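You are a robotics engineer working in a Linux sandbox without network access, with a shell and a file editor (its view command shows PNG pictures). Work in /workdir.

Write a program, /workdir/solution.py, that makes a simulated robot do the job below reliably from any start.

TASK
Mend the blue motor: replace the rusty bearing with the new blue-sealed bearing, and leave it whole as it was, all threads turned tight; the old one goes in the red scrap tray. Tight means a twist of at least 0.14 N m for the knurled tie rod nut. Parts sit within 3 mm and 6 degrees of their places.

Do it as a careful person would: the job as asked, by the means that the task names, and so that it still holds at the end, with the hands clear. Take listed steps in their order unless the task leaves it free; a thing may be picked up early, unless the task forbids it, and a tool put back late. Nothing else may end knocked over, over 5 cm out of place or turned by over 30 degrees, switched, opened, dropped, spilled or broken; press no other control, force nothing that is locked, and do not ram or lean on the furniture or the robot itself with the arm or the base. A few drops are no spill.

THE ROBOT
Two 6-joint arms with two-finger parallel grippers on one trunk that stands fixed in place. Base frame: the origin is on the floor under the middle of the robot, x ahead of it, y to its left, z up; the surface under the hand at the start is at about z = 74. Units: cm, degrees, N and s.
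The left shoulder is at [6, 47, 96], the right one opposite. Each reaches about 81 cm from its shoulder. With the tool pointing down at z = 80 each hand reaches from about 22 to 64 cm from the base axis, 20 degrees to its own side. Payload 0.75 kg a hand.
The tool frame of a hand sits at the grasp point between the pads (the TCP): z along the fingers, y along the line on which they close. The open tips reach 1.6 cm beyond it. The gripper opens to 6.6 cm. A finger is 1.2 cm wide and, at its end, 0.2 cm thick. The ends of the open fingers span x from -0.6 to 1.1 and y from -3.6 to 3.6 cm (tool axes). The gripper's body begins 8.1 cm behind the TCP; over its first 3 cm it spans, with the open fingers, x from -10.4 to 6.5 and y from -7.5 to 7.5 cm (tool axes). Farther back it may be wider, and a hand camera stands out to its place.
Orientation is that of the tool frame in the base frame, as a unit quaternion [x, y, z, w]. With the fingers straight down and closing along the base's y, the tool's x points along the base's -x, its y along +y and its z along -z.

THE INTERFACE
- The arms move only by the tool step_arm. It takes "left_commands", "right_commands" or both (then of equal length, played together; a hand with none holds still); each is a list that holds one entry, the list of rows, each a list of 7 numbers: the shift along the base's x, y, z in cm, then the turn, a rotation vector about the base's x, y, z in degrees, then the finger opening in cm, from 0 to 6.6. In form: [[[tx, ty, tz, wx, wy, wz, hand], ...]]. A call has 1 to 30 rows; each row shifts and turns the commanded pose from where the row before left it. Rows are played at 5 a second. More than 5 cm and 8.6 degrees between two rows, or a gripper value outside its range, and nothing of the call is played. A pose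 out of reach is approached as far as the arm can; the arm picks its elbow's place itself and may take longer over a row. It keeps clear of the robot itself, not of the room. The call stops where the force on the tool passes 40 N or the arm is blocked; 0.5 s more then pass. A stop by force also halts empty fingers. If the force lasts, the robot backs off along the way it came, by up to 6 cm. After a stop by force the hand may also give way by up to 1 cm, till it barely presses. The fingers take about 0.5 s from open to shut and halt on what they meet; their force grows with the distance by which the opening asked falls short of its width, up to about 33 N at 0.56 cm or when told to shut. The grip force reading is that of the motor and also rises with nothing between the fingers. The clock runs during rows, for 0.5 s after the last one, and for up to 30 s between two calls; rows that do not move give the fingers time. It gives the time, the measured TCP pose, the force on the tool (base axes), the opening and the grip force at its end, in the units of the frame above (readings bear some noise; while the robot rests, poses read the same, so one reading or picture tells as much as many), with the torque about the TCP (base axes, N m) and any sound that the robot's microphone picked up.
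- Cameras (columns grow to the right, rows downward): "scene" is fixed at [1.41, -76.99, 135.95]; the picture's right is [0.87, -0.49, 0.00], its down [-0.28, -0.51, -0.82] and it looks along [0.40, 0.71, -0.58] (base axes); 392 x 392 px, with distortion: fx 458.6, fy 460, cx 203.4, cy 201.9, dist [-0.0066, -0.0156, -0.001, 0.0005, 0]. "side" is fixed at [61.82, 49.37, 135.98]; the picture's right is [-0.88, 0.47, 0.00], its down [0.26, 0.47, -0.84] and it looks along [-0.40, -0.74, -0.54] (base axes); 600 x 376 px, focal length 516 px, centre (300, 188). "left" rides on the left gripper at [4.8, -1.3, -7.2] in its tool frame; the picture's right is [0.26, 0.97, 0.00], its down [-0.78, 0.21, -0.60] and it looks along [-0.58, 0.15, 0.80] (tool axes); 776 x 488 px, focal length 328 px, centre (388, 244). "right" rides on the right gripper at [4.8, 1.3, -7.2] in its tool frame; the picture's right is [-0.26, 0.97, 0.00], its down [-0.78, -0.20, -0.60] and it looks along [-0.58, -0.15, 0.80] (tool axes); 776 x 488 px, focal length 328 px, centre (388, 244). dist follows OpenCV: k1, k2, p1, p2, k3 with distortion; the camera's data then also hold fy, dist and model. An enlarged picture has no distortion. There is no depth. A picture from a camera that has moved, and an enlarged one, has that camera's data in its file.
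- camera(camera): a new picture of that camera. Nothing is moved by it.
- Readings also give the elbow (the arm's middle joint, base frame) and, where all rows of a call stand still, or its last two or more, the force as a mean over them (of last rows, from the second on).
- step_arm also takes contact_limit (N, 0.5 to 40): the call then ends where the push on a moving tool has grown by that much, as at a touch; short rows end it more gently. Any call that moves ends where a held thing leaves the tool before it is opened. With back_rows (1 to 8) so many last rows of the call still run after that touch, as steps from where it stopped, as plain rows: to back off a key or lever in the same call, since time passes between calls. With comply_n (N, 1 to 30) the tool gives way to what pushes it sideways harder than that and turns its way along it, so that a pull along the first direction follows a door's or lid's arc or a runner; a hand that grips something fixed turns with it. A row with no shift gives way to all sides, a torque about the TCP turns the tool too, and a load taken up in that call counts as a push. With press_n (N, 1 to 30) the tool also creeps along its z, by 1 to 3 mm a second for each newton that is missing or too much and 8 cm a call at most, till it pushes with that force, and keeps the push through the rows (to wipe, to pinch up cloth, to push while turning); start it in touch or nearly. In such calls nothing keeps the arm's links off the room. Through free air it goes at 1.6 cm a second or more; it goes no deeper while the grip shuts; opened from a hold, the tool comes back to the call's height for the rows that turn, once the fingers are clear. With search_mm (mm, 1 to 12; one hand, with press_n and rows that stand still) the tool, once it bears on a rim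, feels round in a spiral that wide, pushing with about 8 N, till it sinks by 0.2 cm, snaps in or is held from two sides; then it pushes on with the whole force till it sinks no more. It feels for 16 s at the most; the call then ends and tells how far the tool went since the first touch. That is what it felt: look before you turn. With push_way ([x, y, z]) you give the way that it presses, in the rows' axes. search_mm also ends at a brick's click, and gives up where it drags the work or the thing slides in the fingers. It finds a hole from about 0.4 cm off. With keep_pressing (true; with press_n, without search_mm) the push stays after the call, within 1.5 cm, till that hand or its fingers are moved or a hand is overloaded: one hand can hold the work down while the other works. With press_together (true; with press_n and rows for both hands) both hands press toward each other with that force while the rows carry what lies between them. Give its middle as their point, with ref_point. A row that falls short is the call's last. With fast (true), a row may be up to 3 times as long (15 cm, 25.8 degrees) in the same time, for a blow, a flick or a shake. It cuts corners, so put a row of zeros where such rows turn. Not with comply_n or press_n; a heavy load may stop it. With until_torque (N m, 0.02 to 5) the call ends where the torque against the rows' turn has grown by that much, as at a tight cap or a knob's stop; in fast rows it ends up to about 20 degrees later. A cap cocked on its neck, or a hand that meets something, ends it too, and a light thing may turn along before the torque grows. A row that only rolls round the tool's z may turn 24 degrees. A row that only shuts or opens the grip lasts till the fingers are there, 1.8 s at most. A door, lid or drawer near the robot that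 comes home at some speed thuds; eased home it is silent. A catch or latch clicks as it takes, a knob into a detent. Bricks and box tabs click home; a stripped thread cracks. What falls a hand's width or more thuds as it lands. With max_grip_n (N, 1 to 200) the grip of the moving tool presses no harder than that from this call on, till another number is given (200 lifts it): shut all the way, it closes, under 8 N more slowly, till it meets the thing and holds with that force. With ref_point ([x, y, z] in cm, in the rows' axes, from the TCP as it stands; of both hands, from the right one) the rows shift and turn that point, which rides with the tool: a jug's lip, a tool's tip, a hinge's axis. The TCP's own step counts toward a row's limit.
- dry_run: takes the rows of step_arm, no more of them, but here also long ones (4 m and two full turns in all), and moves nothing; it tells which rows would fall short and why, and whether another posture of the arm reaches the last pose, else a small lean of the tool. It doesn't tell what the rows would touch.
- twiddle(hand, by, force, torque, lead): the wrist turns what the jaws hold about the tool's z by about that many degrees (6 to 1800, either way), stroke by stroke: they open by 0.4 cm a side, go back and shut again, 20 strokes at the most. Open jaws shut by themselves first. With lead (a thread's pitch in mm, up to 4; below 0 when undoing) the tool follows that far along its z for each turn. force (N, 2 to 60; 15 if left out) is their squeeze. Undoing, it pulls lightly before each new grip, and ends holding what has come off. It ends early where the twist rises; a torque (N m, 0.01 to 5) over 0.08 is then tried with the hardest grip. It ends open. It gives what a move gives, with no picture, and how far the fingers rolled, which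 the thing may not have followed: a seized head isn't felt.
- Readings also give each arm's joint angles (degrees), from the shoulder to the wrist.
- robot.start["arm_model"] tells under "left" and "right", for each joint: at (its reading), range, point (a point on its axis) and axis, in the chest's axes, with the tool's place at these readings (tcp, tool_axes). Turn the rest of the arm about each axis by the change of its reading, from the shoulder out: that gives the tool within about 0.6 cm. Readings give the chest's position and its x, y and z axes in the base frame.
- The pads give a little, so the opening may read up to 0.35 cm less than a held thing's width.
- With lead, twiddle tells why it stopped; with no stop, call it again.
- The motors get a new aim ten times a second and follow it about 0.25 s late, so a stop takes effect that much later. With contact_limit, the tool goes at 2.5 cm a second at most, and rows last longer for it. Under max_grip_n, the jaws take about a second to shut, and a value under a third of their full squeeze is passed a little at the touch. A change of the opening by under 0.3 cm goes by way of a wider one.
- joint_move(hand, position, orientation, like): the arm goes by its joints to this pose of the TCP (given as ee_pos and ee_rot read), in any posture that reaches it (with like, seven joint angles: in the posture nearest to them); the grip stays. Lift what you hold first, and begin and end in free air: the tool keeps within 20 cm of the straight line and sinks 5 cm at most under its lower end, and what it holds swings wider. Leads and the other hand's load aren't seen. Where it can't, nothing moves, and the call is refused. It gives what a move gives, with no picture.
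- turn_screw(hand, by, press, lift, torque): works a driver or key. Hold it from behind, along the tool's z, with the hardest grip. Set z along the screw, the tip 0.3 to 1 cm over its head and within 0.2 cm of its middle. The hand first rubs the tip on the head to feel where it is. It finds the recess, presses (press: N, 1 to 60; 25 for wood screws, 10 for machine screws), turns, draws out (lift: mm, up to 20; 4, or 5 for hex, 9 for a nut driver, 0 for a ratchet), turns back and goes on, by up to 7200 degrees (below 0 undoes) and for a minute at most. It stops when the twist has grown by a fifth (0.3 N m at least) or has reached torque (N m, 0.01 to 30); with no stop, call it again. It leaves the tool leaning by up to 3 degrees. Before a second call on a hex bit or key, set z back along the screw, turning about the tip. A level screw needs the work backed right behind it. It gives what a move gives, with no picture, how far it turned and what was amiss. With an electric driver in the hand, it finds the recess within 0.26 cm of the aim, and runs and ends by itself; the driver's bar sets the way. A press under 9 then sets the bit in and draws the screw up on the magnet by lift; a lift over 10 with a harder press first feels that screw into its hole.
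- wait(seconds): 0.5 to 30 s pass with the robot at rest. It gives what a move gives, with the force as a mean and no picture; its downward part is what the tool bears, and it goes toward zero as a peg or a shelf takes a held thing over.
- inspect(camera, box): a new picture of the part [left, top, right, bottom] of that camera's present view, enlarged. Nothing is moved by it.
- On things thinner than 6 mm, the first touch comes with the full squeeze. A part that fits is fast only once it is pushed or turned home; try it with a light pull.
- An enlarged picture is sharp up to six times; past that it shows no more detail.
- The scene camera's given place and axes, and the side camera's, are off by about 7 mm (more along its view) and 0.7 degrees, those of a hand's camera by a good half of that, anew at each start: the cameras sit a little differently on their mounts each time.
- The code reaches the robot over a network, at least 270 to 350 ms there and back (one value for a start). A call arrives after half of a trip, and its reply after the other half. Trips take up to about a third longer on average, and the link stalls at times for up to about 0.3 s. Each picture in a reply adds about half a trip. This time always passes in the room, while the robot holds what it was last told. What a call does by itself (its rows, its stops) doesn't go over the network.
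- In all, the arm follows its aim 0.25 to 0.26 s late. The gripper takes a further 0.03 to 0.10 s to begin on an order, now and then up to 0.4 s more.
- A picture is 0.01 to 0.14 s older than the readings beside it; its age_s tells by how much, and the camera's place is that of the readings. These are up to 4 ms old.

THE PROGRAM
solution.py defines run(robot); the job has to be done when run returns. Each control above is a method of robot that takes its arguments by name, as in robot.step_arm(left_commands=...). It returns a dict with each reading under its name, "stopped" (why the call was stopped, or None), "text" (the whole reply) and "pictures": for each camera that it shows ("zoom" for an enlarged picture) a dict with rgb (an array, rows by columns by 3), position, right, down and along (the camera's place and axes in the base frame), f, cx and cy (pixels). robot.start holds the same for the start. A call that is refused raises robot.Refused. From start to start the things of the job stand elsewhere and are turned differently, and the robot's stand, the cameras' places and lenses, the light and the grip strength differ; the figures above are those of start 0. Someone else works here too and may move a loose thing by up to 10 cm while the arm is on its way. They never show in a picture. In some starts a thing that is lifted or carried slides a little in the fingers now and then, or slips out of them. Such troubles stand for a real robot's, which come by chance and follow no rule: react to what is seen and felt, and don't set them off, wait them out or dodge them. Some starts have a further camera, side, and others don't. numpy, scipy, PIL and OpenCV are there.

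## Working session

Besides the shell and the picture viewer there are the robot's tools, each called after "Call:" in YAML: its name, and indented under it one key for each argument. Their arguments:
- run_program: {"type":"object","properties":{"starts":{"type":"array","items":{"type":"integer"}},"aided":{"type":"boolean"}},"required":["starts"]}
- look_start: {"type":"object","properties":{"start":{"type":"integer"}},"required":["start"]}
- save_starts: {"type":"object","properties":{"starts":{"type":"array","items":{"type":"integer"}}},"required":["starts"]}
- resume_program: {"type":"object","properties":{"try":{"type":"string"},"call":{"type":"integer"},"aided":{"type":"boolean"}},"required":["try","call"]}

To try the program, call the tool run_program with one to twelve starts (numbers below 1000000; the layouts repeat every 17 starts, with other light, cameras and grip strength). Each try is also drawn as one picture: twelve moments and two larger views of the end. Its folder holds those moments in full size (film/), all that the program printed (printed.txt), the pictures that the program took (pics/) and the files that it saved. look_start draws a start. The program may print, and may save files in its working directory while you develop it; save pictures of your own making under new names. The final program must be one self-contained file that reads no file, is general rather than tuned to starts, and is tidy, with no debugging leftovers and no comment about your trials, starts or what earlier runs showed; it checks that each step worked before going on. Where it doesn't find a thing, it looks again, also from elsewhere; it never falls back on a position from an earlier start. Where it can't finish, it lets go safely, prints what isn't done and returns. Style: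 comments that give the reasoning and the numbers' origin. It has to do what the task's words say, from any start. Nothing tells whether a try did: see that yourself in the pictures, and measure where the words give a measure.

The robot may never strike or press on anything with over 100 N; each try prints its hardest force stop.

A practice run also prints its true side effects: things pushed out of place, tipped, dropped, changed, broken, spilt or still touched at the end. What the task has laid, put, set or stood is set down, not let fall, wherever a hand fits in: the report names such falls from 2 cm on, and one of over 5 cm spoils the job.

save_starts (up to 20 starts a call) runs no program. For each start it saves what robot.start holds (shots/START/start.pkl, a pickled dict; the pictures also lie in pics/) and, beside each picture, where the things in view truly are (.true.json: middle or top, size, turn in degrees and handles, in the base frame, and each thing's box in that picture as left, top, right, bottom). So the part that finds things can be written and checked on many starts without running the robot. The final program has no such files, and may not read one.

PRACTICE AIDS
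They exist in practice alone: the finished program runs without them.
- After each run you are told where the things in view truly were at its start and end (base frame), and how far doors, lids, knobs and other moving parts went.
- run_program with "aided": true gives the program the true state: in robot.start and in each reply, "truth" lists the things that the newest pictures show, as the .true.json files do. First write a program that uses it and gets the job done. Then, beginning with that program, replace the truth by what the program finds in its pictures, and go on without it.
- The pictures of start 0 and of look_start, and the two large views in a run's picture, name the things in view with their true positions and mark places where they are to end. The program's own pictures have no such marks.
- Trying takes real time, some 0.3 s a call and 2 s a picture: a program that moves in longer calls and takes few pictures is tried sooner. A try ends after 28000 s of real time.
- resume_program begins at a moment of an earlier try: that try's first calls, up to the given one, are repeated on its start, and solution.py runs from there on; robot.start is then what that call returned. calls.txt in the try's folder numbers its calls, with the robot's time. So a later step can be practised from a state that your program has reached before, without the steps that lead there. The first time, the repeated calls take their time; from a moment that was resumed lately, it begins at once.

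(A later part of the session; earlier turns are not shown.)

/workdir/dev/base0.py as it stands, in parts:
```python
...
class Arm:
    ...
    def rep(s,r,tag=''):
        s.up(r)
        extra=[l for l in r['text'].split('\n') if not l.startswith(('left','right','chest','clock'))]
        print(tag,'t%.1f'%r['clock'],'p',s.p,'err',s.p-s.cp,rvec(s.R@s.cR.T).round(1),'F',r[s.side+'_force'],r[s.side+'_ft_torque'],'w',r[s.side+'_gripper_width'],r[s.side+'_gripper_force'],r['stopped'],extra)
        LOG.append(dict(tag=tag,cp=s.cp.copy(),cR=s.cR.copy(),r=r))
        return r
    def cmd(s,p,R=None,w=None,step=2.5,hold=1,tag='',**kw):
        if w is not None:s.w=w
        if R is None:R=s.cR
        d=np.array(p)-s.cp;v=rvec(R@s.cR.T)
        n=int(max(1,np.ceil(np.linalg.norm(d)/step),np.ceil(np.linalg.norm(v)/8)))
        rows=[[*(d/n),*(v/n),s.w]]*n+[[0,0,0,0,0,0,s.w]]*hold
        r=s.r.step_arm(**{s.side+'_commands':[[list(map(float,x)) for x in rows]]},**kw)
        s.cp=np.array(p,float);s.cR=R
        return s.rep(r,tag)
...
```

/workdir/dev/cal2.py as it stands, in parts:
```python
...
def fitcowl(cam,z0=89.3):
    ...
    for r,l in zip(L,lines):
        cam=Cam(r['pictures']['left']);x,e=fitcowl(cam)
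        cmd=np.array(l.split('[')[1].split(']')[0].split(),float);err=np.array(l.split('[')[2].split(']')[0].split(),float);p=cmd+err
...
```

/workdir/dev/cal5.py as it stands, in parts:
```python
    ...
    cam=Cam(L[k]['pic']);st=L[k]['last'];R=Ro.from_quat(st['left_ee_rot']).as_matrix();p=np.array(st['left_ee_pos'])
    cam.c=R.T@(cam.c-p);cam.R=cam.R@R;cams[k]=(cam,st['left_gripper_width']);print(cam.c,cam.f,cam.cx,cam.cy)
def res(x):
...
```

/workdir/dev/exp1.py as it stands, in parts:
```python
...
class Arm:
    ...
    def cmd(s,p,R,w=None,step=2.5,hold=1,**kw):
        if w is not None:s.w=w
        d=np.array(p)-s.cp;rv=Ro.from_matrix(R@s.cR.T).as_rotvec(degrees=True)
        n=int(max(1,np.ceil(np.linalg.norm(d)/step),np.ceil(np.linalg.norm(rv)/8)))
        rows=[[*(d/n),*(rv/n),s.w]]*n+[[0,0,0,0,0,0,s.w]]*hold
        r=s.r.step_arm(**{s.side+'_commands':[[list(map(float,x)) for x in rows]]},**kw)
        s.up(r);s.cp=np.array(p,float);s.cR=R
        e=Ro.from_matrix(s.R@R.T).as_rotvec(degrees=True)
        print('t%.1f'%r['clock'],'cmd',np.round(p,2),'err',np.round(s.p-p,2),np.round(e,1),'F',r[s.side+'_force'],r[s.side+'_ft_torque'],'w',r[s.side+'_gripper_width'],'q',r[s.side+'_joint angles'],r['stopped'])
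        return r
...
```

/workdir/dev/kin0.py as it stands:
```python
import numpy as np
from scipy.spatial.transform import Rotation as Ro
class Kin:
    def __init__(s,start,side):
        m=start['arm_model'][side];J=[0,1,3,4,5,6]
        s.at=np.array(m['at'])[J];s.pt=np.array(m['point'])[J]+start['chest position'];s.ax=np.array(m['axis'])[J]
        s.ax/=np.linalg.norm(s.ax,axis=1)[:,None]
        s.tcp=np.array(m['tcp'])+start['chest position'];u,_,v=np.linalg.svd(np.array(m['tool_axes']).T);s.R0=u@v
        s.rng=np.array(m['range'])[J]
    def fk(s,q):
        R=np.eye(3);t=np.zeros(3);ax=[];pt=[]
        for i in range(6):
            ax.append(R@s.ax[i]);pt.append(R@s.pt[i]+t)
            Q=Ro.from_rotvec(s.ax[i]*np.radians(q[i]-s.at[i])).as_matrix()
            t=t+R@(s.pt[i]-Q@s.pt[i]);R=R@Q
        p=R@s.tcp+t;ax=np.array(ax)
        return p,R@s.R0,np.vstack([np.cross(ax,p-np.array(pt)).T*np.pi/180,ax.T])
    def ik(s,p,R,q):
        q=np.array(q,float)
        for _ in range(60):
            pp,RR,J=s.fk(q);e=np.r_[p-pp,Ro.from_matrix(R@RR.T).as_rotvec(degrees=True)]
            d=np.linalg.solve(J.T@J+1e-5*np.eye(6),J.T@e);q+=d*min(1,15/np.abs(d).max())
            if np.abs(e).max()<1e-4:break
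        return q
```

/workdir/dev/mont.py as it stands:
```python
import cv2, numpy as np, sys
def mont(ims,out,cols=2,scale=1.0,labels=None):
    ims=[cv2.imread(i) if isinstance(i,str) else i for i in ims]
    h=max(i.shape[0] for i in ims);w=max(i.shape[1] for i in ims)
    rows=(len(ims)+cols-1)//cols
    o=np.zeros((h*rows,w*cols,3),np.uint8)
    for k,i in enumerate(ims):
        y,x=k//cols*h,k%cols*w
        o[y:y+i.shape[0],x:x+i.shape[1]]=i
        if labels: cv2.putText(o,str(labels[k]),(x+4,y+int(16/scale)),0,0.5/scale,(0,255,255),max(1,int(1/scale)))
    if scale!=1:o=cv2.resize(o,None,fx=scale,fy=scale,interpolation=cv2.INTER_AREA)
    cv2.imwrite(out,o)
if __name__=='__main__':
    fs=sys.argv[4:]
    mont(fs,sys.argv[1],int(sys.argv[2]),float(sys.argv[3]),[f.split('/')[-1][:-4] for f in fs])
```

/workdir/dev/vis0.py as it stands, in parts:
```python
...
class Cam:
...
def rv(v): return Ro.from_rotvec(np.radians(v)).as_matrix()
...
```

View /workdir/pics/m.png

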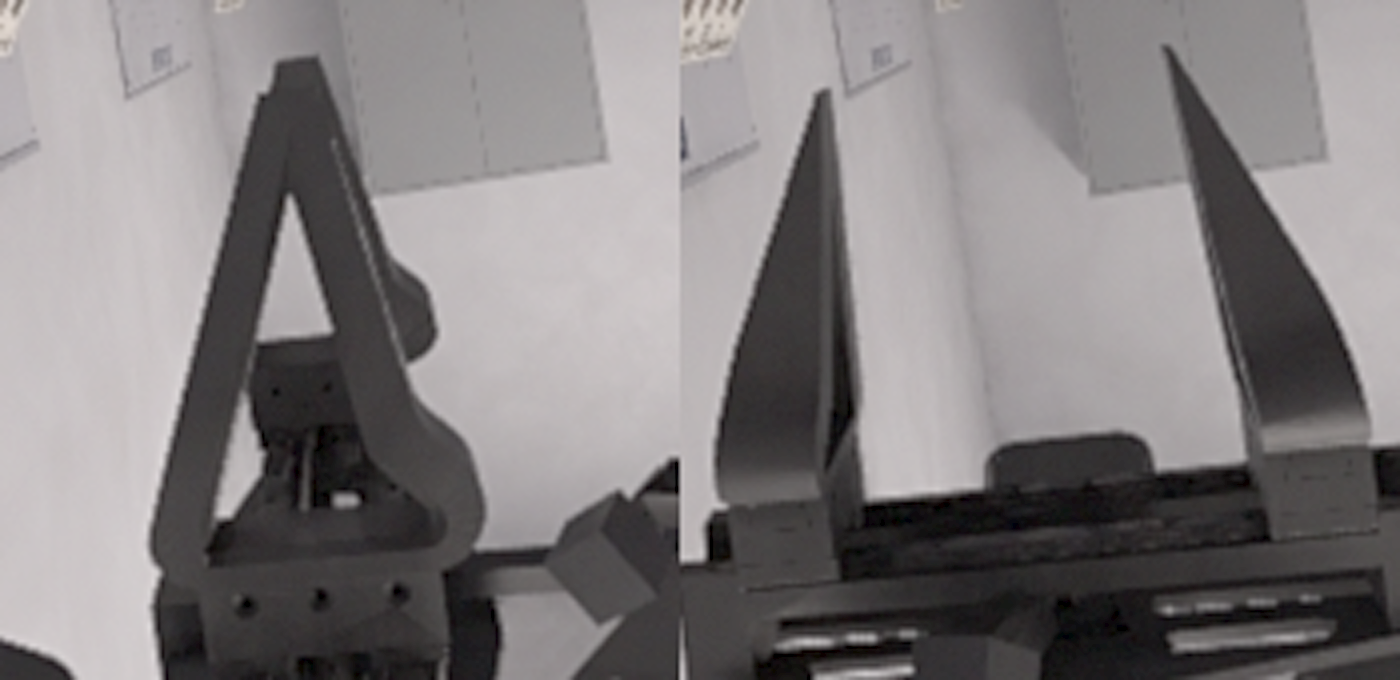

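```bash
cd /workdir; cat > dev/base1.py <<'E'
import sys; sys.path.insert(0,'/workdir/dev')
import numpy as np, pickle, cv2
from scipy.spatial.transform import Rotation as Ro
from kin0 import Kin
from vis0 import *
np.set_printoptions(suppress=True,precision=2,linewidth=200)
DOWN=np.diag([-1.,1,-1])
def rz(a): return Ro.from_euler('z',a,degrees=True).as_matrix()
def rvec(R): return Ro.from_matrix(R).as_rotvec(degrees=True)
LOG=[]
DB=np.array([.22,.65,.5,.7,.55,.2])
class Arm:
    def __init__(s,robot,side,start=None):
        s.r=robot;s.side=side;s.K=Kin(start or robot.start,side);s.up(robot.start);s.cp=s.p.copy();s.cR=s.R.copy();s.w=6.6
        s.bias=np.array([0,0,-.55,0,0,0.]);s.off=np.array([0.1,0.588,-0.34])
    def up(s,r):
        s.last=r
        s.p=np.array(r[s.side+'_ee_pos'],float);s.R=Ro.from_quat(r[s.side+'_ee_rot']).as_matrix()
        s.q=s.K.ik(s.p,s.R,np.array(r[s.side+'_joint angles'])[[0,1,3,4,5,6]])
    def rep(s,r,tag=''):
        s.up(r)
        extra=[l for l in r['text'].split('\n') if not l.startswith(('left','right','chest','clock'))]
        print(tag,'t%.1f'%r['clock'],'p',s.p,'c-m',s.cp-s.p,'dq',s.K.ik(s.cp,s.cR,s.q)-s.q,'F',r.get(s.side+'_mean force',r[s.side+'_force']),r[s.side+'_ft_torque'][2],'w',r[s.side+'_gripper_width'],r[s.side+'_gripper_force'],r['stopped'] or '',extra or '')
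        LOG.append(dict(tag=tag,cp=s.cp.copy(),cR=s.cR.copy(),r=r))
        return r
    def cmd(s,p,R=None,w=None,step=2.5,hold=1,tag='',**kw):
        if w is not None:s.w=w
        if R is None:R=s.cR
        d=np.array(p)-s.cp;v=rvec(R@s.cR.T)
        n=int(max(1,np.ceil(np.linalg.norm(d)/step),np.ceil(np.linalg.norm(v)/8)))
        rows=[[*(d/n),*(v/n),s.w]]*n+[[0,0,0,0,0,0,s.w]]*hold
        r=s.r.step_arm(**{s.side+'_commands':[[list(map(float,x)) for x in rows]]},**kw)
        s.cp=np.array(p,float);s.cR=R
        return s.rep(r,tag)
    def go(s,p,R,w=None,n=4,tol=0.05,**kw):
        qt=s.K.ik(np.array(p,float),R,s.q)
        e=qt-s.q;sg=np.sign(e);qc=qt+s.bias+DB*np.clip(e/0.15,-1,1)
        for i in range(n):
            pp,RR,_=s.K.fk(qc);s.cmd(pp,RR,w,tag=' go',**kw)
            e=qt-s.q
            if np.linalg.norm(s.p-p)<tol and np.linalg.norm(rvec(s.R@R.T))<0.6:break
            big=np.abs(e)>np.array([.04,.04,.05,.1,.08,.2])
            rev=big&(np.sign(e)!=sg)
            qc=qc+np.where(big,e*1.1,0)+np.where(rev,1.6*DB*np.sign(e),0);sg=np.where(big,np.sign(e),sg)
        print('  -> err',s.p-p,rvec(s.R@R.T),i+1)
    def pic(s,box=None,cam=None,tag=''):
        cam=cam or s.side
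        r=s.r.inspect(camera=cam,box=box) if box else s.r.camera(camera=cam)
        pic=list(r['pictures'].values())[0]
        LOG.append(dict(tag=tag,pic=pic,cam=cam,truth=r.get('truth'),last=s.last))
        c=Cam(pic)
        if cam==s.side:c.c=c.c+s.R@s.off
        return c
    def truth(s,*names):
        for t in s.last.get('truth',[]):
            if any(n in t['name'] for n in names):print('   T',t['name'],t.get('centre'),t['size'],t['yaw'],t.get('tilt'),t.get('foot_top_z'))
def dump(): pickle.dump(LOG,open('log.pkl','wb'));print('\n'*2+'.'*2500)
E
cat > solution.py <<'E'
import sys; sys.path.insert(0,'/workdir/dev')
from base1 import *
from cal2 import fitcowl
def run(robot):
    a=Arm(robot,'left');b=Arm(robot,'right')
    b.cmd((30,-25,100))
    E=np.eye(3);c=np.array([37,15,89.6])
    for h in (9,5,1.8):
        a.go(c+[0,0,h],E.T@DOWN,w=5)
        x,e=fitcowl(a.pic(),89.6);E=rv(np.r_[x[3:5],0]).T@np.eye(3);c=a.p+E@(x[:3]-a.p);print('cowl',x,c,e)
    a.cmd(a.cp,w=0,hold=4);a.pic()
    p0=a.cp.copy()
    for i in range(1,16):
        a.cmd(p0+[0,0,i*.7],hold=2,tag='pull');a.truth('cowl')
        if i in(5,10,15):a.pic()
    dump()
E
```

```text
(no output)
```

Call:
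run_program:
  starts: [2]
  aided: true

```text
start 2: the program ran to its end; ended at 48 s after 36 calls; force stops 0; side effects: mo cowl is still touched; picture: runs/005_start2/film.png
truly, at the start (base frame, cm): blue-sealed bearing middle [38.3, 0.1, 74.5], turned 3.0 degrees; end shield middle [37.0, 15.0, 85.0], turned -90.0 degrees; knurled tie rod nut middle [37.0, 19.5, 85.6], turned -90.0 degrees; knurled tie rod nut middle [37.0, 10.5, 85.6], turned -90.0 degrees; cream fan middle [37.0, 15.0, 88.3], turned -90.0 degrees; blue fan cowl middle [37.0, 15.0, 87.5], turned -90.0 degrees; scrap top [33.8, -16.3, 74.4], turned -65.0 degrees; red scrap tray middle [33.8, -16.3, 75.5], turned -65.0 degrees
truly, at the end (base frame, cm): blue-sealed bearing middle [38.3, 0.1, 74.5], turned 3.0 degrees; end shield middle [37.0, 15.0, 85.0], turned -90.0 degrees; knurled tie rod nut middle [37.0, 19.5, 85.6], turned -90.0 degrees; knurled tie rod nut middle [37.0, 10.5, 85.6], turned -90.0 degrees; cream fan middle [37.0, 15.0, 88.3], turned -90.0 degrees; blue fan cowl middle [37.0, 14.9, 96.7], turned -91.0 degrees; scrap top [33.8, -16.3, 74.4], turned -65.0 degrees; red scrap tray middle [33.8, -16.3, 75.5], turned -65.0 degrees; leaflet middle [70.9, -8.0, 87.3], turned -90.0 degrees
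................................................................................................................................................................................................................................................................................................................................................................................................................................................................................................................................................................................................................................................................................................................................................................................................................................................................................................................................................................................................................................................................................................................................................................................................................................................................................................................................................................................................................................................................................................................................................................................................................................................................................................................................................................................................................................................................................................................................................................................................................................................................................................................................................................................................................................................................................................................................................................................................................................................................................................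...................................................................................................
```

```bash
cd /workdir; d=$(ls -d runs/* | tail -1); grep -v '^\.\.\.' $d/printed.txt; tail -3 $d/calls.txt
```

```text
 t2.8 p [ 29.89 -24.92 100.4 ] c-m [ 0.11 -0.08 -0.4 ] dq [-0.   -0.17  0.97 -0.39 -1.38  0.08] F [5.3, 4.5, 1.4] 0.01 w 6.59 0.0  
 go t5.1 p [36.97 14.97 97.96] c-m [ 0.21 -0.13  0.16] dq [-0.16 -0.04 -0.25  0.18 -0.39  0.13] F [-5.1, 6.1, -0.7] 0.0 w 5.0 0.0  
 go t6.3 p [37.2  15.15 98.77] c-m [ 0.07 -0.16  1.29] dq [ 0.15 -0.95 -1.04 -0.14  0.59 -0.03] F [1.0, -0.6, -3.9] -0.02 w 5.0 0.0  
 go t7.6 p [36.78 14.75 98.79] c-m [ 0.24 -0.07  0.28] dq [-0.16  0.4  -1.14  0.    0.8   0.02] F [-3.0, 2.1, -2.0] 0.01 w 5.0 0.1  
 go t8.9 p [37.2  15.27 98.82] c-m [ 0.15 -0.23  0.05] dq [ 0.26  0.47 -0.8  -0.41  0.25  0.46] F [-6.1, 6.6, -2.4] -0.02 w 5.0 0.0  
  -> err [0.2  0.27 0.22] [ 0.69 -0.46 -0.11] 4
cowl [37.52 15.31 89.58  2.13 -1.44 -1.01] [37.29 14.97 89.58] 0.5206795439965483
 go t11.3 p [37.5  14.92 94.47] c-m [-0.03 -0.06 -0.36] dq [ 0.16  0.51 -0.06 -0.19 -0.01  0.11] F [0.7, -0.2, 2.5] 0.0 w 5.0 0.1  
 go t12.5 p [36.89 15.1  94.32] c-m [ 0.07 -0.04  0.71] dq [-0.11 -0.4  -0.79  0.2   0.9   0.13] F [6.6, -8.1, -1.0] -0.01 w 5.0 0.1  
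 go t13.8 p [37.45 15.15 94.88] c-m [ 0.26 -0.42  0.05] dq [ 0.28  0.77 -1.28 -0.35  0.33  0.21] F [-5.4, 6.0, -1.3] 0.02 w 5.0 0.1  
 go t15.0 p [37.17 14.61 94.48] c-m [ 0.04 -0.26 -0.3 ] dq [ 0.22  0.84 -0.7  -0.06  0.28  0.26] F [-1.3, 1.6, 0.0] -0.03 w 5.0 0.0  
  -> err [-0.12 -0.36 -0.1 ] [-1.1   0.17  0.1 ] 4
cowl [37.35 15.18 89.7   1.87 -1.67 -1.11] [37.21 15.02 89.68] 0.5883603214959554
 go t17.4 p [37.32 15.07 91.56] c-m [ 0.18 -0.01 -0.55] dq [-0.03  0.76 -0.08 -0.33 -0.42  0.18] F [0.0, -1.6, 7.7] 0.05 w 5.0 0.1  
 go t18.7 p [37.33 15.1  91.56] c-m [-0.44 -0.1  -0.67] dq [ 0.19  0.98 -0.21  0.77  0.74  0.54] F [3.9, -1.9, 6.7] -0.16 w 4.94 0.2  
 go t19.9 p [37.13 15.01 91.58] c-m [-0.3  -0.61 -0.39] dq [ 0.62  0.88 -0.63  0.47  0.07 -0.03] F [1.3, 1.1, 3.6] -0.02 w 5.03 0.6  
 go t21.2 p [37.05 14.96 91.56] c-m [ 0.12 -0.29 -0.04] dq [ 0.22  0.39 -0.53 -0.21 -0.09 -0.32] F [3.6, -3.8, 7.1] 0.12 w 5.04 0.9  
  -> err [-0.16 -0.06  0.08] [-0.14 -0.73 -0.7 ] 4
cowl [37.25 15.09 89.75  1.84 -1.87 -1.4 ] [37.19 15.03 89.74] 0.6224710943902952
 t24.1 p [37.07 14.98 91.57] c-m [ 0.1  -0.31 -0.05] dq [ 0.19  0.4  -0.53 -0.04 -0.11 -0.3 ] F [0.46, -0.17, 2.32] 0.1 w 3.31 32.8  
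pull t26.1 p [37.   15.01 91.74] c-m [ 0.17 -0.34  0.48] dq [ 0.15 -0.01 -0.95 -0.04  0.4  -0.25] F [0.16, 0.24, -3.12] 0.03 w 3.31 32.7  ['heard: pop']
   T blue fan cowl [36.9, 15.0, 87.7] [12.3, 12.3, 7.8] -90.0 0 [83.7, 91.6]
pull t27.6 p [36.99 15.03 91.94] c-m [ 0.18 -0.36  0.98] dq [ 0.17 -0.47 -1.23 -0.04  0.82 -0.04] F [1.82, -1.49, -6.27] 0.01 w 3.31 33.2  
   T blue fan cowl [36.9, 15.1, 87.9] [12.3, 12.3, 7.8] -90.0 0 [83.9, 91.8]
pull t29.1 p [36.99 14.97 92.45] c-m [ 0.18 -0.3   1.17] dq [ 0.08 -0.79 -1.11  0.03  0.77 -0.16] F [1.88, -1.69, -5.9] -0.02 w 3.31 32.4  
   T blue fan cowl [36.9, 15.0, 88.4] [12.3, 12.3, 7.8] -90.0 1 [84.4, 92.3]
pull t30.5 p [36.83 15.08 93.08] c-m [ 0.34 -0.41  1.24] dq [ 0.03 -0.75 -1.31  0.01  0.44 -0.08] F [0.63, -0.95, -5.51] 0.02 w 3.31 32.8  
   T blue fan cowl [36.7, 15.2, 89.0] [12.3, 12.3, 7.8] -90.0 1 [85.0, 93.0]
pull t32.0 p [36.83 15.1  93.79] c-m [ 0.34 -0.43  1.23] dq [ 0.09 -0.72 -1.32 -0.07  0.35  0.  ] F [0.44, -0.78, -5.3] -0.03 w 3.31 33.0  
   T blue fan cowl [36.7, 15.2, 89.7] [12.3, 12.3, 7.8] -91.0 1 [85.7, 93.8]
pull t34.0 p [36.79 15.08 94.51] c-m [ 0.38 -0.41  1.21] dq [ 0.03 -0.53 -1.56 -0.07  0.57  0.05] F [0.7, -1.35, -5.81] 0.01 w 3.31 32.5  
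   T blue fan cowl [36.7, 15.2, 90.4] [12.3, 12.3, 7.8] -91.0 1 [86.4, 94.5]
pull t35.5 p [36.92 14.97 95.28] c-m [ 0.25 -0.3   1.14] dq [ 0.06 -0.78 -1.04 -0.07  0.29 -0.02] F [-0.07, -0.48, -5.33] 0.01 w 3.31 32.9  
   T blue fan cowl [36.8, 15.1, 91.2] [12.3, 12.3, 7.8] -91.0 1 [87.2, 95.2]
pull t36.9 p [36.89 14.98 95.9 ] c-m [ 0.28 -0.31  1.22] dq [ 0.04 -0.83 -1.12 -0.08  0.25 -0.04] F [0.15, -0.67, -5.57] 0.03 w 3.31 32.8  
   T blue fan cowl [36.8, 15.1, 91.8] [12.3, 12.3, 7.8] -91.0 1 [87.8, 95.9]
pull t38.4 p [36.9  14.96 96.48] c-m [ 0.27 -0.29  1.34] dq [-0.01 -0.82 -1.36  0.01  0.56 -0.12] F [0.92, -1.05, -5.29] -0.04 w 3.31 33.1  
   T blue fan cowl [36.8, 15.1, 92.4] [12.3, 12.3, 7.8] -91.0 1 [88.4, 96.5]
pull t39.9 p [37.04 14.78 97.37] c-m [ 0.13 -0.11  1.15] dq [-0.03 -1.04 -0.65  0.01  0.23 -0.24] F [-0.09, 0.03, -4.83] -0.03 w 3.31 33.3  
   T blue fan cowl [36.9, 14.9, 93.3] [12.3, 12.3, 7.8] -91.0 1 [89.3, 97.3]
pull t41.8 p [37.02 14.8  97.91] c-m [ 0.15 -0.13  1.31] dq [-0.07 -1.16 -0.78  0.08  0.23 -0.29] F [0.41, -0.87, -5.23] 0.01 w 3.31 32.9  
   T blue fan cowl [36.9, 14.9, 93.8] [12.3, 12.3, 7.8] -91.0 1 [89.8, 97.9]
pull t43.3 p [37.05 14.8  98.58] c-m [ 0.12 -0.13  1.34] dq [-0.04 -1.16 -0.84  0.09  0.29 -0.04] F [0.98, -0.7, -5.05] 0.02 w 3.31 32.7  
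   T blue fan cowl [36.9, 14.9, 94.5] [12.3, 12.3, 7.8] -91.0 1 [90.5, 98.5]
pull t44.8 p [37.08 14.77 99.41] c-m [ 0.09 -0.1   1.21] dq [-0.   -1.11 -0.66  0.01  0.15  0.02] F [1.25, -1.18, -4.28] 0.02 w 3.31 33.0  
   T blue fan cowl [37.0, 14.9, 95.4] [12.3, 12.3, 7.8] -91.0 1 [91.3, 99.4]
pull t46.3 p [37.08 14.76 99.99] c-m [ 0.09 -0.09  1.33] dq [-0.04 -1.16 -0.81  0.08  0.27 -0.15] F [0.59, -0.81, -5.34] 0.02 w 3.31 33.1  
   T blue fan cowl [37.0, 14.9, 95.9] [12.3, 12.3, 7.8] -91.0 1 [91.9, 99.9]
pull t47.8 p [ 37.06  14.76 100.73] c-m [ 0.11 -0.09  1.29] dq [-0.06 -1.08 -0.85  0.08  0.23 -0.17] F [0.8, -0.28, -5.01] 0.02 w 3.31 33.5  
   T blue fan cowl [37.0, 14.9, 96.7] [12.3, 12.3, 7.8] -91.0 1 [92.6, 100.7]


34 46.3 s step_arm
35 47.8 s step_arm
36 48.1 s camera
```

```bash
cd /workdir; python3 - <<'E'
s=open('dev/base1.py').read()
s=s.replace("def dump(): pickle.dump(LOG,open('log.pkl','wb'));print('\\n'*2+'.'*2500)","""def dump(): pickle.dump(LOG,open('log.pkl','wb'))
def print(*a):
    import builtins
    with open('log.txt','a') as f: builtins.print(*a,file=f)""")
s=s.replace("    def pic(s,box","""    def path(s,poses,tag='',**kw):
        rows=[];p,R=s.cp,s.cR
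        for pp,RR in poses:
            rows.append([*map(float,pp-p),*map(float,rvec(RR@R.T)),s.w]);p,R=pp,RR
        r=s.r.step_arm(**{s.side+'_commands':[rows]},**kw);s.cp,s.cR=p,R
        return s.rep(r,tag)
    def pic(s,box""")
open('dev/base1.py','w').write(s)
E
cat > solution.py <<'E'
import sys; sys.path.insert(0,'/workdir/dev')
from base1 import *
def run(robot):
    a=Arm(robot,'left');b=Arm(robot,'right')
    b.cmd((30,-25,100))
    rs=np.random.default_rng(0)
    c=np.array([40,15,100.])
    a.cmd(c,DOWN)
    D=np.array([.22,.7,.55,.9,.9,.22])
    for name,amps in [('none',[0,0]),('A',[1.5,-1.4,1.2,-1.,.8,-.6,.4,0]),('B',[2,-2,1.7,-1.4,1.2,-1,.8,-.6,.4,0]),('C',[1.4,1.4,-1.2,-1.2,1,1,-.8,-.8,.5,.5,0]),('D',[3,-2.7,2.4,-2.1,1.8,-1.5,1.2,-.9,.6,-.3,0])]:
        E=[]
        for k in range(7):
            p=c+rs.uniform(-.6,.6,3);q=a.K.ik(p,DOWN,a.q)
            a.path([(p,DOWN)]+[a.K.fk(q+D*x)[:2] for x in amps],tag=name)
            E.append(np.r_[a.p-p,a.q-q])
        print(name,'mean',np.mean(E,0),'std',np.std(E,0))
    dump()
E
```

```text
(no output)
```

Call:
run_program:
  starts: [2,4]
  aided: true

```text
start 2: the program crashed; ended at 35 s after 17 calls; force stops 0; side effects: none; picture: runs/006_start2/film.png
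truly, at the start (base frame, cm): blue-sealed bearing middle [38.3, 0.1, 74.5], turned 3.0 degrees; end shield middle [37.0, 15.0, 85.0], turned -90.0 degrees; knurled tie rod nut middle [37.0, 19.5, 85.6], turned -90.0 degrees; knurled tie rod nut middle [37.0, 10.5, 85.6], turned -90.0 degrees; cream fan middle [37.0, 15.0, 88.3], turned -90.0 degrees; blue fan cowl middle [37.0, 15.0, 87.5], turned -90.0 degrees; scrap top [33.8, -16.3, 74.4], turned -65.0 degrees; red scrap tray middle [33.8, -16.3, 75.5], turned -65.0 degrees
truly, at the end (base frame, cm): blue-sealed bearing middle [38.3, 0.1, 74.5], turned 3.0 degrees; end shield middle [37.0, 15.0, 85.0], turned -90.0 degrees; knurled tie rod nut middle [37.0, 19.5, 85.6], turned -90.0 degrees; knurled tie rod nut middle [37.0, 10.5, 85.6], turned -90.0 degrees; cream fan middle [37.0, 15.0, 88.3], turned -90.0 degrees; blue fan cowl middle [37.0, 15.0, 87.5], turned -90.0 degrees; scrap top [33.8, -16.3, 74.4], turned -65.0 degrees; red scrap tray middle [33.8, -16.3, 75.5], turned -65.0 degrees; leaflet middle [70.9, -8.0, 87.3], turned -90.0 degrees
Traceback (most recent call last):
  File "solution.py", line 14, in run
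    a.path([(p,DOWN)]+[a.K.fk(q+D*x)[:2] for x in amps],tag=name)
    ~~~~~~^^^^^^^^^^^^^^^^^^^^^^^^^^^^^^^^^^^^^^^^^^^^^^^^^^^^^^^
  File "/workdir/dev/base1.py", line 50, in path
    r=s.r.step_arm(**{s.side+'_commands':[rows]},**kw);s.cp,s.cR=p,R
Refused: row 3 steps farther than a row can; nothing moved

start 4: the program crashed; ended at 34 s after 17 calls; force stops 0; side effects: none; picture: runs/006_start4/film.png
truly, at the start (base frame, cm): blue-sealed bearing middle [36.7, -2.2, 74.5], turned -157.0 degrees; cream fan middle [47.0, 10.0, 88.3], turned -90.0 degrees; blue fan cowl middle [47.0, 10.0, 87.5], turned -90.0 degrees; scrap top [50.3, -20.9, 74.4], turned -116.0 degrees; red scrap tray middle [50.3, -20.9, 75.5], turned -116.0 degrees
truly, at the end (base frame, cm): blue-sealed bearing middle [36.7, -2.2, 74.5], turned -157.0 degrees; cream fan middle [47.0, 10.0, 88.3], turned -90.0 degrees; blue fan cowl middle [47.0, 10.0, 87.5], turned -90.0 degrees; scrap top [50.3, -20.9, 74.4], turned -116.0 degrees; red scrap tray middle [50.3, -20.9, 75.5], turned -116.0 degrees; leaflet middle [72.2, -5.7, 87.3], turned -81.0 degrees
Traceback (most recent call last):
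  File "solution.py", line 14, in run
    a.path([(p,DOWN)]+[a.K.fk(q+D*x)[:2] for x in amps],tag=name)
    ~~~~~~^^^^^^^^^^^^^^^^^^^^^^^^^^^^^^^^^^^^^^^^^^^^^^^^^^^^^^^
  File "/workdir/dev/base1.py", line 50, in path
    r=s.r.step_arm(**{s.side+'_commands':[rows]},**kw);s.cp,s.cR=p,R
Refused: row 3 steps farther than a row can; nothing moved
```

```bash
cd /workdir; for d in $(ls -d runs/* | tail -2); do grep mean $d/log.txt; ls -l --time-style=full-iso $d | cut -c30-; done
```

```text
none mean [-0.11  0.12 -0.36  0.01  0.06  0.6  -0.06 -0.18 -0.14] std [0.17 0.15 0.32 0.12 0.62 0.4  0.04 0.21 0.19]
A mean [-0.15  0.11 -0.41 -0.    0.1   0.63  0.08 -0.14 -0.03] std [0.08 0.04 0.24 0.09 0.27 0.13 0.08 0.19 0.14]

90 1970-01-01 00:00:00.000000000 +0000 calls.txt
96 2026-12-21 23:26:51.287849740 +0000 film
34 1970-01-01 00:00:00.000000000 +0000 film.png
90 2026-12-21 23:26:40.850327850 +0000 log.txt
96 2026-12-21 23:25:53.291357100 +0000 pics
92 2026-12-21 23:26:41.783849413 +0000 printed.txt
64 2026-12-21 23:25:51.648130321 +0000 solution.py
none mean [-0.08  0.1  -0.33 -0.05  0.23  0.28  0.06  0.1   0.1 ] std [0.16 0.17 0.35 0.19 0.61 0.33 0.07 0.2  0.21]
A mean [-0.14  0.07 -0.55 -0.01  0.34  0.52  0.15 -0.08 -0.04] std [0.05 0.11 0.22 0.06 0.3  0.18 0.1  0.17 0.09]

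90 1970-01-01 00:00:00.000000000 +0000 calls.txt
96 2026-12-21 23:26:52.343849777 +0000 film
20 1970-01-01 00:00:00.000000000 +0000 film.png
89 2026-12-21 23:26:40.753650027 +0000 log.txt
96 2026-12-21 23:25:55.213190179 +0000 pics
92 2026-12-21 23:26:41.863849416 +0000 printed.txt
64 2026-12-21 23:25:53.682262162 +0000 solution.py
```

```bash
cd /workdir; cat > solution.py <<'E'
import sys; sys.path.insert(0,'/workdir/dev')
from base1 import *
def run(robot):
    a=Arm(robot,'left');b=Arm(robot,'right')
    b.cmd((30,-25,100))
    c=np.array([38,22,97.])
    a.cmd((38,22,104),DOWN);a.cmd(c)
    D=np.array([.1,.2,-.2,.25,.25,.1])
    q0=a.K.ik(c,DOWN,a.q);out=[]
    seq=list(range(1,10))+list(range(8,-10,-1))+list(range(-8,10))
    for k in seq:
        a.path([a.K.fk(q0+D*k)[:2]])
        out.append(np.r_[D*k,a.q-q0,np.array(a.last['left_joint angles'])[[0,1,3,4,5,6]]-q0,a.last['left_force'],a.last['left_ft_torque']])
    np.save('hyst.npy',out)
E
```

```text
(no output)
```

Call:
run_program:
  starts: [2,5,6]

```text
start 2: the program ran to its end; ended at 56 s after 48 calls; force stops 0; side effects: none; picture: runs/007_start2/film.png
truly, at the start (base frame, cm): blue-sealed bearing middle [38.3, 0.1, 74.5], turned 3.0 degrees; end shield middle [37.0, 15.0, 85.0], turned -90.0 degrees; knurled tie rod nut middle [37.0, 19.5, 85.6], turned -90.0 degrees; knurled tie rod nut middle [37.0, 10.5, 85.6], turned -90.0 degrees; cream fan middle [37.0, 15.0, 88.3], turned -90.0 degrees; blue fan cowl middle [37.0, 15.0, 87.5], turned -90.0 degrees; scrap top [33.8, -16.3, 74.4], turned -65.0 degrees; red scrap tray middle [33.8, -16.3, 75.5], turned -65.0 degrees
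truly, at the end (base frame, cm): blue-sealed bearing middle [38.3, 0.1, 74.5], turned 3.0 degrees; end shield middle [37.0, 15.0, 85.0], turned -90.0 degrees; knurled tie rod nut middle [37.0, 19.5, 85.6], turned -90.0 degrees; knurled tie rod nut middle [37.0, 10.5, 85.6], turned -90.0 degrees; cream fan middle [37.0, 15.0, 88.3], turned -90.0 degrees; blue fan cowl middle [37.0, 15.0, 87.5], turned -90.0 degrees; scrap top [33.8, -16.3, 74.4], turned -65.0 degrees; red scrap tray middle [33.8, -16.3, 75.5], turned -65.0 degrees

start 5: the program ran to its end; ended at 56 s after 48 calls; force stops 0; side effects: none; picture: runs/007_start5/film.png
truly, at the start (base frame, cm): blue-sealed bearing middle [30.8, -3.1, 74.5], turned 103.0 degrees; end shield middle [37.0, 10.0, 85.0], turned -90.0 degrees; knurled tie rod nut middle [37.0, 14.5, 85.6], turned -90.0 degrees; knurled tie rod nut middle [37.0, 5.5, 85.6], turned -90.0 degrees; cream fan middle [37.0, 10.0, 88.3], turned -90.0 degrees; blue fan cowl middle [37.0, 10.0, 87.5], turned -90.0 degrees; scrap top [33.7, -24.9, 74.4], turned -69.0 degrees; red scrap tray middle [33.7, -24.9, 75.5], turned -69.0 degrees; leaflet middle [65.5, -3.4, 87.3], turned -80.0 degrees
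truly, at the end (base frame, cm): blue-sealed bearing middle [30.8, -3.1, 74.5], turned 103.0 degrees; end shield middle [37.0, 10.0, 85.0], turned -90.0 degrees; knurled tie rod nut middle [37.0, 5.5, 85.6], turned -90.0 degrees; cream fan middle [37.0, 10.0, 88.3], turned -90.0 degrees; blue fan cowl middle [37.0, 10.0, 87.5], turned -90.0 degrees; scrap top [33.7, -24.9, 74.4], turned -69.0 degrees; red scrap tray middle [33.7, -24.9, 75.5], turned -69.0 degrees; leaflet middle [65.5, -3.4, 87.3], turned -80.0 degrees

start 6: the program ran to its end; ended at 56 s after 48 calls; force stops 0; side effects: none; picture: runs/007_start6/film.png
truly, at the start (base frame, cm): blue-sealed bearing middle [34.1, -11.3, 74.5], turned 104.0 degrees; knurled tie rod nut middle [42.0, 5.5, 85.6], turned -90.0 degrees; cream fan middle [42.0, 10.0, 88.3], turned -90.0 degrees; blue fan cowl middle [42.0, 10.0, 87.5], turned -90.0 degrees; scrap top [40.6, -24.7, 74.4], turned -94.0 degrees; red scrap tray middle [40.6, -24.7, 75.5], turned -94.0 degrees; leaflet middle [63.4, -10.4, 87.3], turned -87.0 degrees
truly, at the end (base frame, cm): blue-sealed bearing middle [34.1, -11.3, 74.5], turned 104.0 degrees; knurled tie rod nut middle [42.0, 5.5, 85.6], turned -90.0 degrees; cream fan middle [42.0, 10.0, 88.3], turned -90.0 degrees; blue fan cowl middle [42.0, 10.0, 87.5], turned -90.0 degrees; scrap top [40.6, -24.7, 74.4], turned -94.0 degrees; red scrap tray middle [40.6, -24.7, 75.5], turned -94.0 degrees; leaflet middle [63.4, -10.4, 87.3], turned -87.0 degrees
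```

```bash
cd /workdir; python3 -c "import matplotlib; print(matplotlib.__version__)"; cat > dev/plot.py <<'E'
import cv2,numpy as np
COL=[(200,0,0),(0,140,0),(0,0,220),(0,150,200),(160,0,160),(120,120,0)]
def plot(series,title='',w=380,h=300,lines=True):
    im=np.full((h,w,3),255,np.uint8)
    X=np.concatenate([s[0] for s in series]);Y=np.concatenate([s[1] for s in series])
    x0,x1,y0,y1=X.min(),X.max()+1e-9,Y.min(),Y.max()+1e-9
    f=lambda x,y:np.stack([40+(np.asarray(x)-x0)/(x1-x0)*(w-50),h-20-(np.asarray(y)-y0)/(y1-y0)*(h-40)],-1).astype(np.int32)
    for t in np.linspace(0,1,5):
        y=y0+t*(y1-y0);p=f(x0,y);cv2.line(im,tuple(p),tuple(f(x1,y)),(225,225,225));cv2.putText(im,'%.2f'%y,(0,p[1]+3),0,.35,0)
        x=x0+t*(x1-x0);p=f(x,y0);cv2.line(im,tuple(p),tuple(f(x,y1)),(225,225,225));cv2.putText(im,'%.2f'%x,(p[0]-18,h-5),0,.35,0)
    for k,s in enumerate(series):
        P=f(*s)
        if lines:cv2.polylines(im,[P],False,COL[k%6],1,cv2.LINE_AA)
        for p in P:cv2.circle(im,tuple(p),2,COL[k%6],-1)
    cv2.putText(im,title,(45,12),0,.45,0);return im
E
python3 - <<'E'
import sys,glob;sys.path.insert(0,'dev')
from plot import *;from mont import mont
H=[np.load(f) for f in sorted(glob.glob('runs/007*/hyst.npy'))]
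mont([plot([(h[:,j],h[:,j]-h[:,6+j]) for h in H],f'J{j+1} cmd-meas vs cmd') for j in range(6)]+[plot([(h[:,1],h[:,18+j]) for h in H],f'F{j}') for j in range(3)],'pics/m.png',3)
E
```

```text
Traceback (most recent call last):
  File "<string>", line 1, in <module>
    import matplotlib; print(matplotlib.__version__)
    ^^^^^^^^^^^^^^^^^
ModuleNotFoundError: No module named 'matplotlib'
```

View /workdir/pics/m.png

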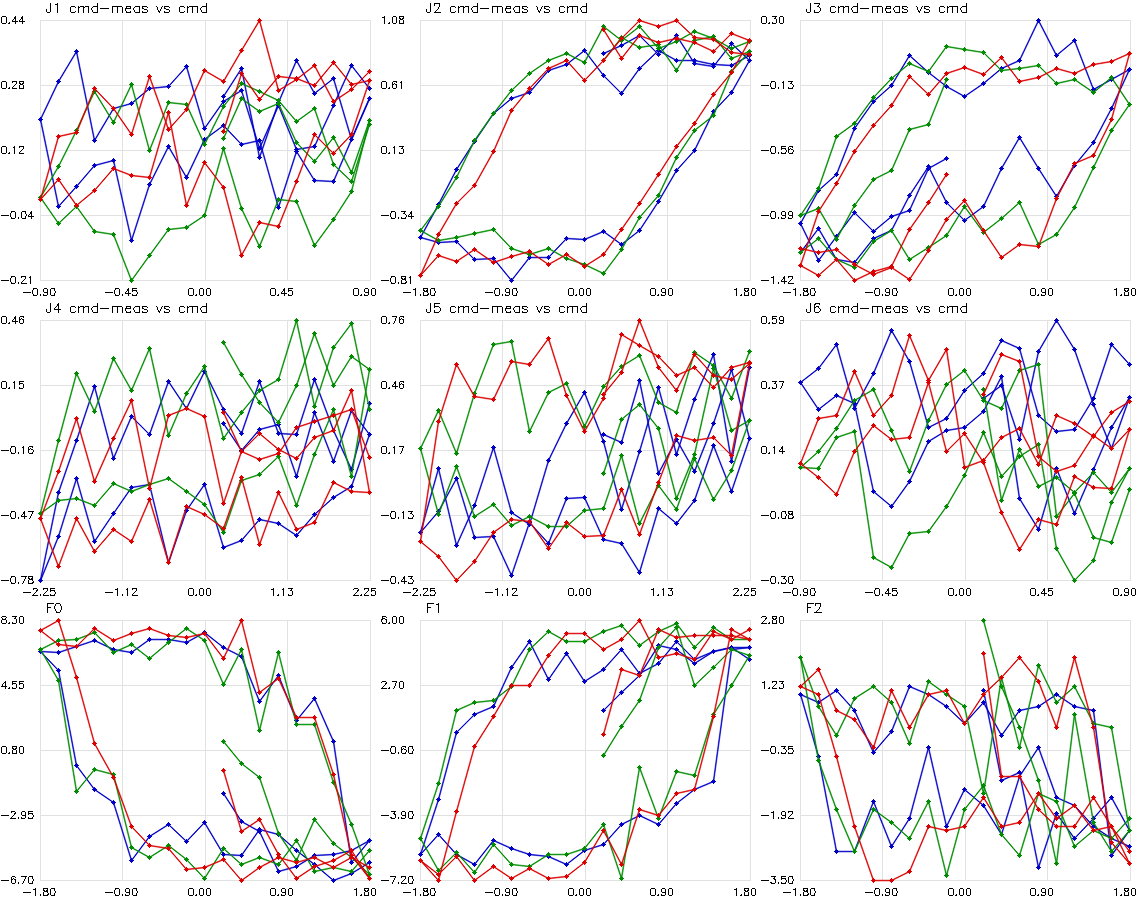

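```bash
cd /workdir; python3 - <<'E'
s=open('dev/base1.py').read()
i=s.index("    def go(s");j=s.index("    def path(s")
s=s[:i]+'''    def go(s,p,R,w=None,n=4,tol=0.08,step=2.0,**kw):
        if w is not None:s.w=w
        p=np.array(p,float);qt=s.K.ik(p,R,s.q)
        for i in range(n):
            e=qt-s.q;q0=s.q;qc0=s.K.ik(s.cp,s.cR,s.q)
            mv=np.abs(e)>np.array([.04,.05,.06,.12,.12,.15])
            qc=np.where(mv,qt+s.bias+DB*np.sign(e),qc0+e)
            pp,RR,_=s.K.fk(qc)
            d=pp-s.cp;v=rvec(RR@s.cR.T);m=int(max(1,np.ceil(np.linalg.norm(d)/step),np.ceil(np.linalg.norm(v)/8)))
            fr=np.r_[np.ones(m-1),.55,.3,.15];fr=np.cumsum(fr)/m
            s.path([(s.cp+d*f,rv(v*f)@s.cR) for f in fr],tag=' go',**kw)
            moved=(s.q-q0)*np.sign(e)>0.15
            s.bias=np.where(moved&mv,s.bias+(.5 if i else .8)*(qc-s.q-DB*np.sign(e)-s.bias),s.bias)
            if np.linalg.norm((s.p-p)*[1,1,.6])<tol and np.linalg.norm(rvec(s.R@R.T))<0.6:break
        print('  -> err',s.p-p,rvec(s.R@R.T),i+1,'bias',s.bias)
    def anchor(s):
        s.cp,s.cR=s.p.copy(),s.R.copy()
'''+s[j:]
s=s.replace("DB=np.array([.22,.65,.5,.7,.55,.2])","DB=np.array([.1,.68,.52,.17,.2,.08])").replace("s.bias=np.array([0,0,-.55,0,0,0.])","s.bias=np.array([0,.1,-.58,0,.15,0.])")
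s+='''
def save(name,**k): pickle.dump(k,open(name+'.pkl','wb'))
def state(a): return {k:v for k,v in a.__dict__.items() if k!='r'}
def restore(robot,d):
    a=Arm.__new__(Arm);a.__dict__.update(d);a.r=robot;a.up(robot.start);return a
'''
open('dev/base1.py','w').write(s)
E
cat > solution.py <<'E'
import sys; sys.path.insert(0,'/workdir/dev')
from base1 import *
from cal2 import fitcowl
def run(robot):
    a=Arm(robot,'left');b=Arm(robot,'right')
    b.cmd((30,-25,100))
    a.cmd((35,30,115),rv([0,20,0])@DOWN);a.pic()
    E=np.eye(3);c=np.array([37,15,89.6])
    for h in (9,5):
        a.go(c+[0,0,h],E.T@DOWN,w=5)
        x,e=fitcowl(a.pic(),89.6);E=rv(np.r_[x[3:5],0]).T@np.eye(3);c=a.p+E@(x[:3]-a.p);print('cowl',x,c,e)
    R=E.T@DOWN
    a.go(c+[0,0,1.95],R,n=2)
    a.cmd(a.cp,w=0,hold=4);a.pic()
    a.go(c+[0,0,12],R,n=1,step=1);a.truth('cowl');a.pic()
    a.go([45,33,101],R,n=1);a.go([45,33,84],R,n=1);a.truth('cowl')
    a.cmd(a.cp-[0,0,3],step=.3,contact_limit=4,tag='touch');a.truth('cowl');a.anchor()
    a.cmd(a.cp,hold=3,tag='rest');a.truth('cowl')
    a.cmd(a.cp,w=5,hold=3);a.truth('cowl')
    a.go([45,33,98],R,n=1);a.truth('cowl')
    a.go([36,15,98],R,w=6.6);a.pic();a.truth('fan','nut','shield')
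    a.go([37,15,93],R);a.pic()
    a.go([30,15,88],rv([0,-25,0])@R);a.pic()
    a.go([37,15,96],R)
    a.pic(cam='side')
    save('s1',a=state(a),b=state(b),c=c,R=R)
    dump()
E
```

```text
(no output)
```

Call:
run_program:
  starts: [2]
  aided: true

```text
start 2: the program ran to its end; ended at 77 s after 44 calls; force stops 0; side effects: none; picture: runs/008_start2/film.png
truly, at the start (base frame, cm): blue-sealed bearing middle [38.3, 0.1, 74.5], turned 3.0 degrees; end shield middle [37.0, 15.0, 85.0], turned -90.0 degrees; knurled tie rod nut middle [37.0, 19.5, 85.6], turned -90.0 degrees; knurled tie rod nut middle [37.0, 10.5, 85.6], turned -90.0 degrees; cream fan middle [37.0, 15.0, 88.3], turned -90.0 degrees; blue fan cowl middle [37.0, 15.0, 87.5], turned -90.0 degrees; scrap top [33.8, -16.3, 74.4], turned -65.0 degrees; red scrap tray middle [33.8, -16.3, 75.5], turned -65.0 degrees
truly, at the end (base frame, cm): blue-sealed bearing middle [38.3, 0.1, 74.5], turned 3.0 degrees; end shield middle [37.0, 15.0, 85.0], turned -90.0 degrees; knurled tie rod nut middle [37.0, 19.5, 85.6], turned -90.0 degrees; knurled tie rod nut middle [37.0, 10.5, 85.6], turned -90.0 degrees; cream fan middle [37.0, 15.0, 88.3], turned -90.0 degrees; blue fan cowl middle [44.6, 33.0, 77.9], turned -90.0 degrees; scrap top [33.8, -16.3, 74.4], turned -65.0 degrees; red scrap tray middle [33.8, -16.3, 75.5], turned -65.0 degrees; leaflet middle [70.9, -8.0, 87.3], turned -90.0 degrees
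```

```bash
cd /workdir; d=$(ls -d runs/* | tail -1); grep -v '^ go' $d/log.txt; tail -1 $d/calls.txt;  python3 dev/mont.py pics/m.png 2 1 $(ls $d/pics/*left.png | sed -n '2p;6,9p') $(ls $d/pics/*side.png | tail -1)
```

```text
 t2.8 p [ 29.92 -24.94 100.4 ] c-m [ 0.08 -0.06 -0.4 ] dq [ 0.06 -0.19  0.98 -0.39 -1.38  0.14] F [5.2, 4.6, 1.4] 0.02 w 6.59 0.0  
 t5.1 p [ 35.12  29.84 114.91] c-m [-0.12  0.16  0.09] dq [-0.01 -0.19  0.1  -0.27  0.31 -0.57] F [-7.2, 4.3, -5.9] 0.07 w 6.58 0.0  
  -> err [-0.02 -0.09 -0.06] [-0.11 -0.23  0.11] 4 bias [-0.   -0.15 -0.33 -0.03 -0.03  0.16]
cowl [37.5  15.29 89.58  1.98 -1.52 -0.91] [37.27 14.98 89.57] 0.5152365376338628
  -> err [ 0.02 -0.08  0.09] [-0.03 -0.08 -0.12] 4 bias [-0.01 -0.08 -0.43 -0.14 -0.03 -0.  ]
cowl [37.32 15.16 89.63  2.23 -2.46 -1.16] [37.1  14.96 89.63] 0.6823161912293383
  -> err [ 0.05 -0.02  0.05] [-0.05 -0.17 -0.23] 2 bias [ 0.13  0.15 -0.71 -0.13  0.13  0.04]
 t27.4 p [37.18 14.97 91.64] c-m [ 0.19 -0.42 -0.07] dq [ 0.21  0.76 -1.05 -0.04  0.17  0.14] F [-4.56, 5.34, 0.67] 0.0 w 3.25 32.6  
  -> err [-0.06 -0.3  -0.01] [-0.05  0.4  -0.22] 1 bias [ 0.13 -0.28 -0.07 -0.39 -0.27  0.11]
   T blue fan cowl [36.8, 14.7, 97.5] [12.3, 12.3, 7.8] -91.0 1 [93.5, 101.5]
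  -> err [-0.14  0.03  0.11] [-0.17  0.28  0.  ] 1 bias [ 0.2  -0.15 -0.07 -0.39 -0.55  0.23]
  -> err [-0.43  0.03 -0.29] [ 0.07  0.4  -0.22] 1 bias [ 0.1  -0.07 -0.75 -0.47 -0.27  0.32]
   T blue fan cowl [44.6, 33.0, 79.4] [12.3, 12.3, 7.8] -90.0 1 [75.5, 83.4]
touch t41.6 p [44.69 32.96 82.18] c-m [ 0.16  0.02 -1.74] dq [ 0.16  2.49 -0.06 -0.88 -2.07  0.93] F [5.0, -2.8, 1.9] 0.08 w 3.25 33.0 stopped in row 8 (left hand): the force on the tool changed by as much as was asked; the commanded pose now lies on the row's line, as far along as the tool got ["stopped in row 8 (left hand): the force on the tool changed by as much as was asked; the commanded pose now lies on the row's line, as far along as the tool got"]
   T blue fan cowl [44.7, 33.0, 77.9] [12.3, 12.3, 7.8] -90.0 0 [74.0, 81.8]
rest t43.3 p [44.58 33.   82.17] c-m [ 0.11 -0.04  0.01] dq [ 0.04  0.06 -0.12 -0.12 -0.14  0.35] F [4.07, -1.8, -0.39] -0.05 w 3.25 32.5  
   T blue fan cowl [44.6, 33.0, 77.9] [12.3, 12.3, 7.8] -90.0 0 [74.0, 81.8]
 t45.1 p [44.52 33.11 82.14] c-m [ 0.17 -0.15  0.04] dq [ 0.03 -0.02 -0.07  0.18 -0.48 -0.19] F [2.58, -0.99, -1.08] 0.04 w 5.0 0.0  
   T blue fan cowl [44.6, 33.0, 77.9] [12.3, 12.3, 7.8] -90.0 0 [74.0, 81.8]
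  -> err [ 0.36 -0.03  0.23] [ 0.18 -0.17  0.  ] 1 bias [ 0.1  -0.47  0.16 -0.29 -0.7   0.33]
   T blue fan cowl [44.6, 33.0, 77.9] [12.3, 12.3, 7.8] -90.0 0 [74.0, 81.8]
  -> err [ 0.05 -0.04 -0.01] [-0.18 -0.41  0.33] 3 bias [ 0.09 -0.92  0.74 -0.29 -0.97  0.37]
   T end shield [37.0, 15.0, 85.0] [11.0, 11.0, 2.0] -90.0 0 [84.0, 86.0]
   T knurled tie rod nut [37.0, 19.5, 85.6] [2.1, 2.1, 2.1] -90.0 0 [84.6, 86.7]
   T knurled tie rod nut [37.0, 10.5, 85.6] [2.1, 2.1, 2.1] -90.0 0 [84.6, 86.7]
   T cream fan [37.0, 15.0, 88.3] [9.4, 9.4, 2.7] -90.0 0 [86.9, 89.6]
   T blue fan cowl [44.6, 33.0, 77.9] [12.3, 12.3, 7.8] -90.0 0 [74.0, 81.8]
  -> err [0.11 0.07 0.1 ] [ 0.07 -0.28 -0.46] 4 bias [ 0.01 -0.52  0.14 -0.29 -0.67 -0.18]
  -> err [-0.09 -0.05 -0.12] [ 0.14  0.28 -0.1 ] 4 bias [ 0.08 -0.18 -0.04 -0.04 -0.72  0.24]
  -> err [ 0.14 -0.11  0.07] [-0.28 -0.17 -0.01] 4 bias [-0.   -0.36  0.25  0.23 -0.51 -0.07]
44 76.5 s camera
```

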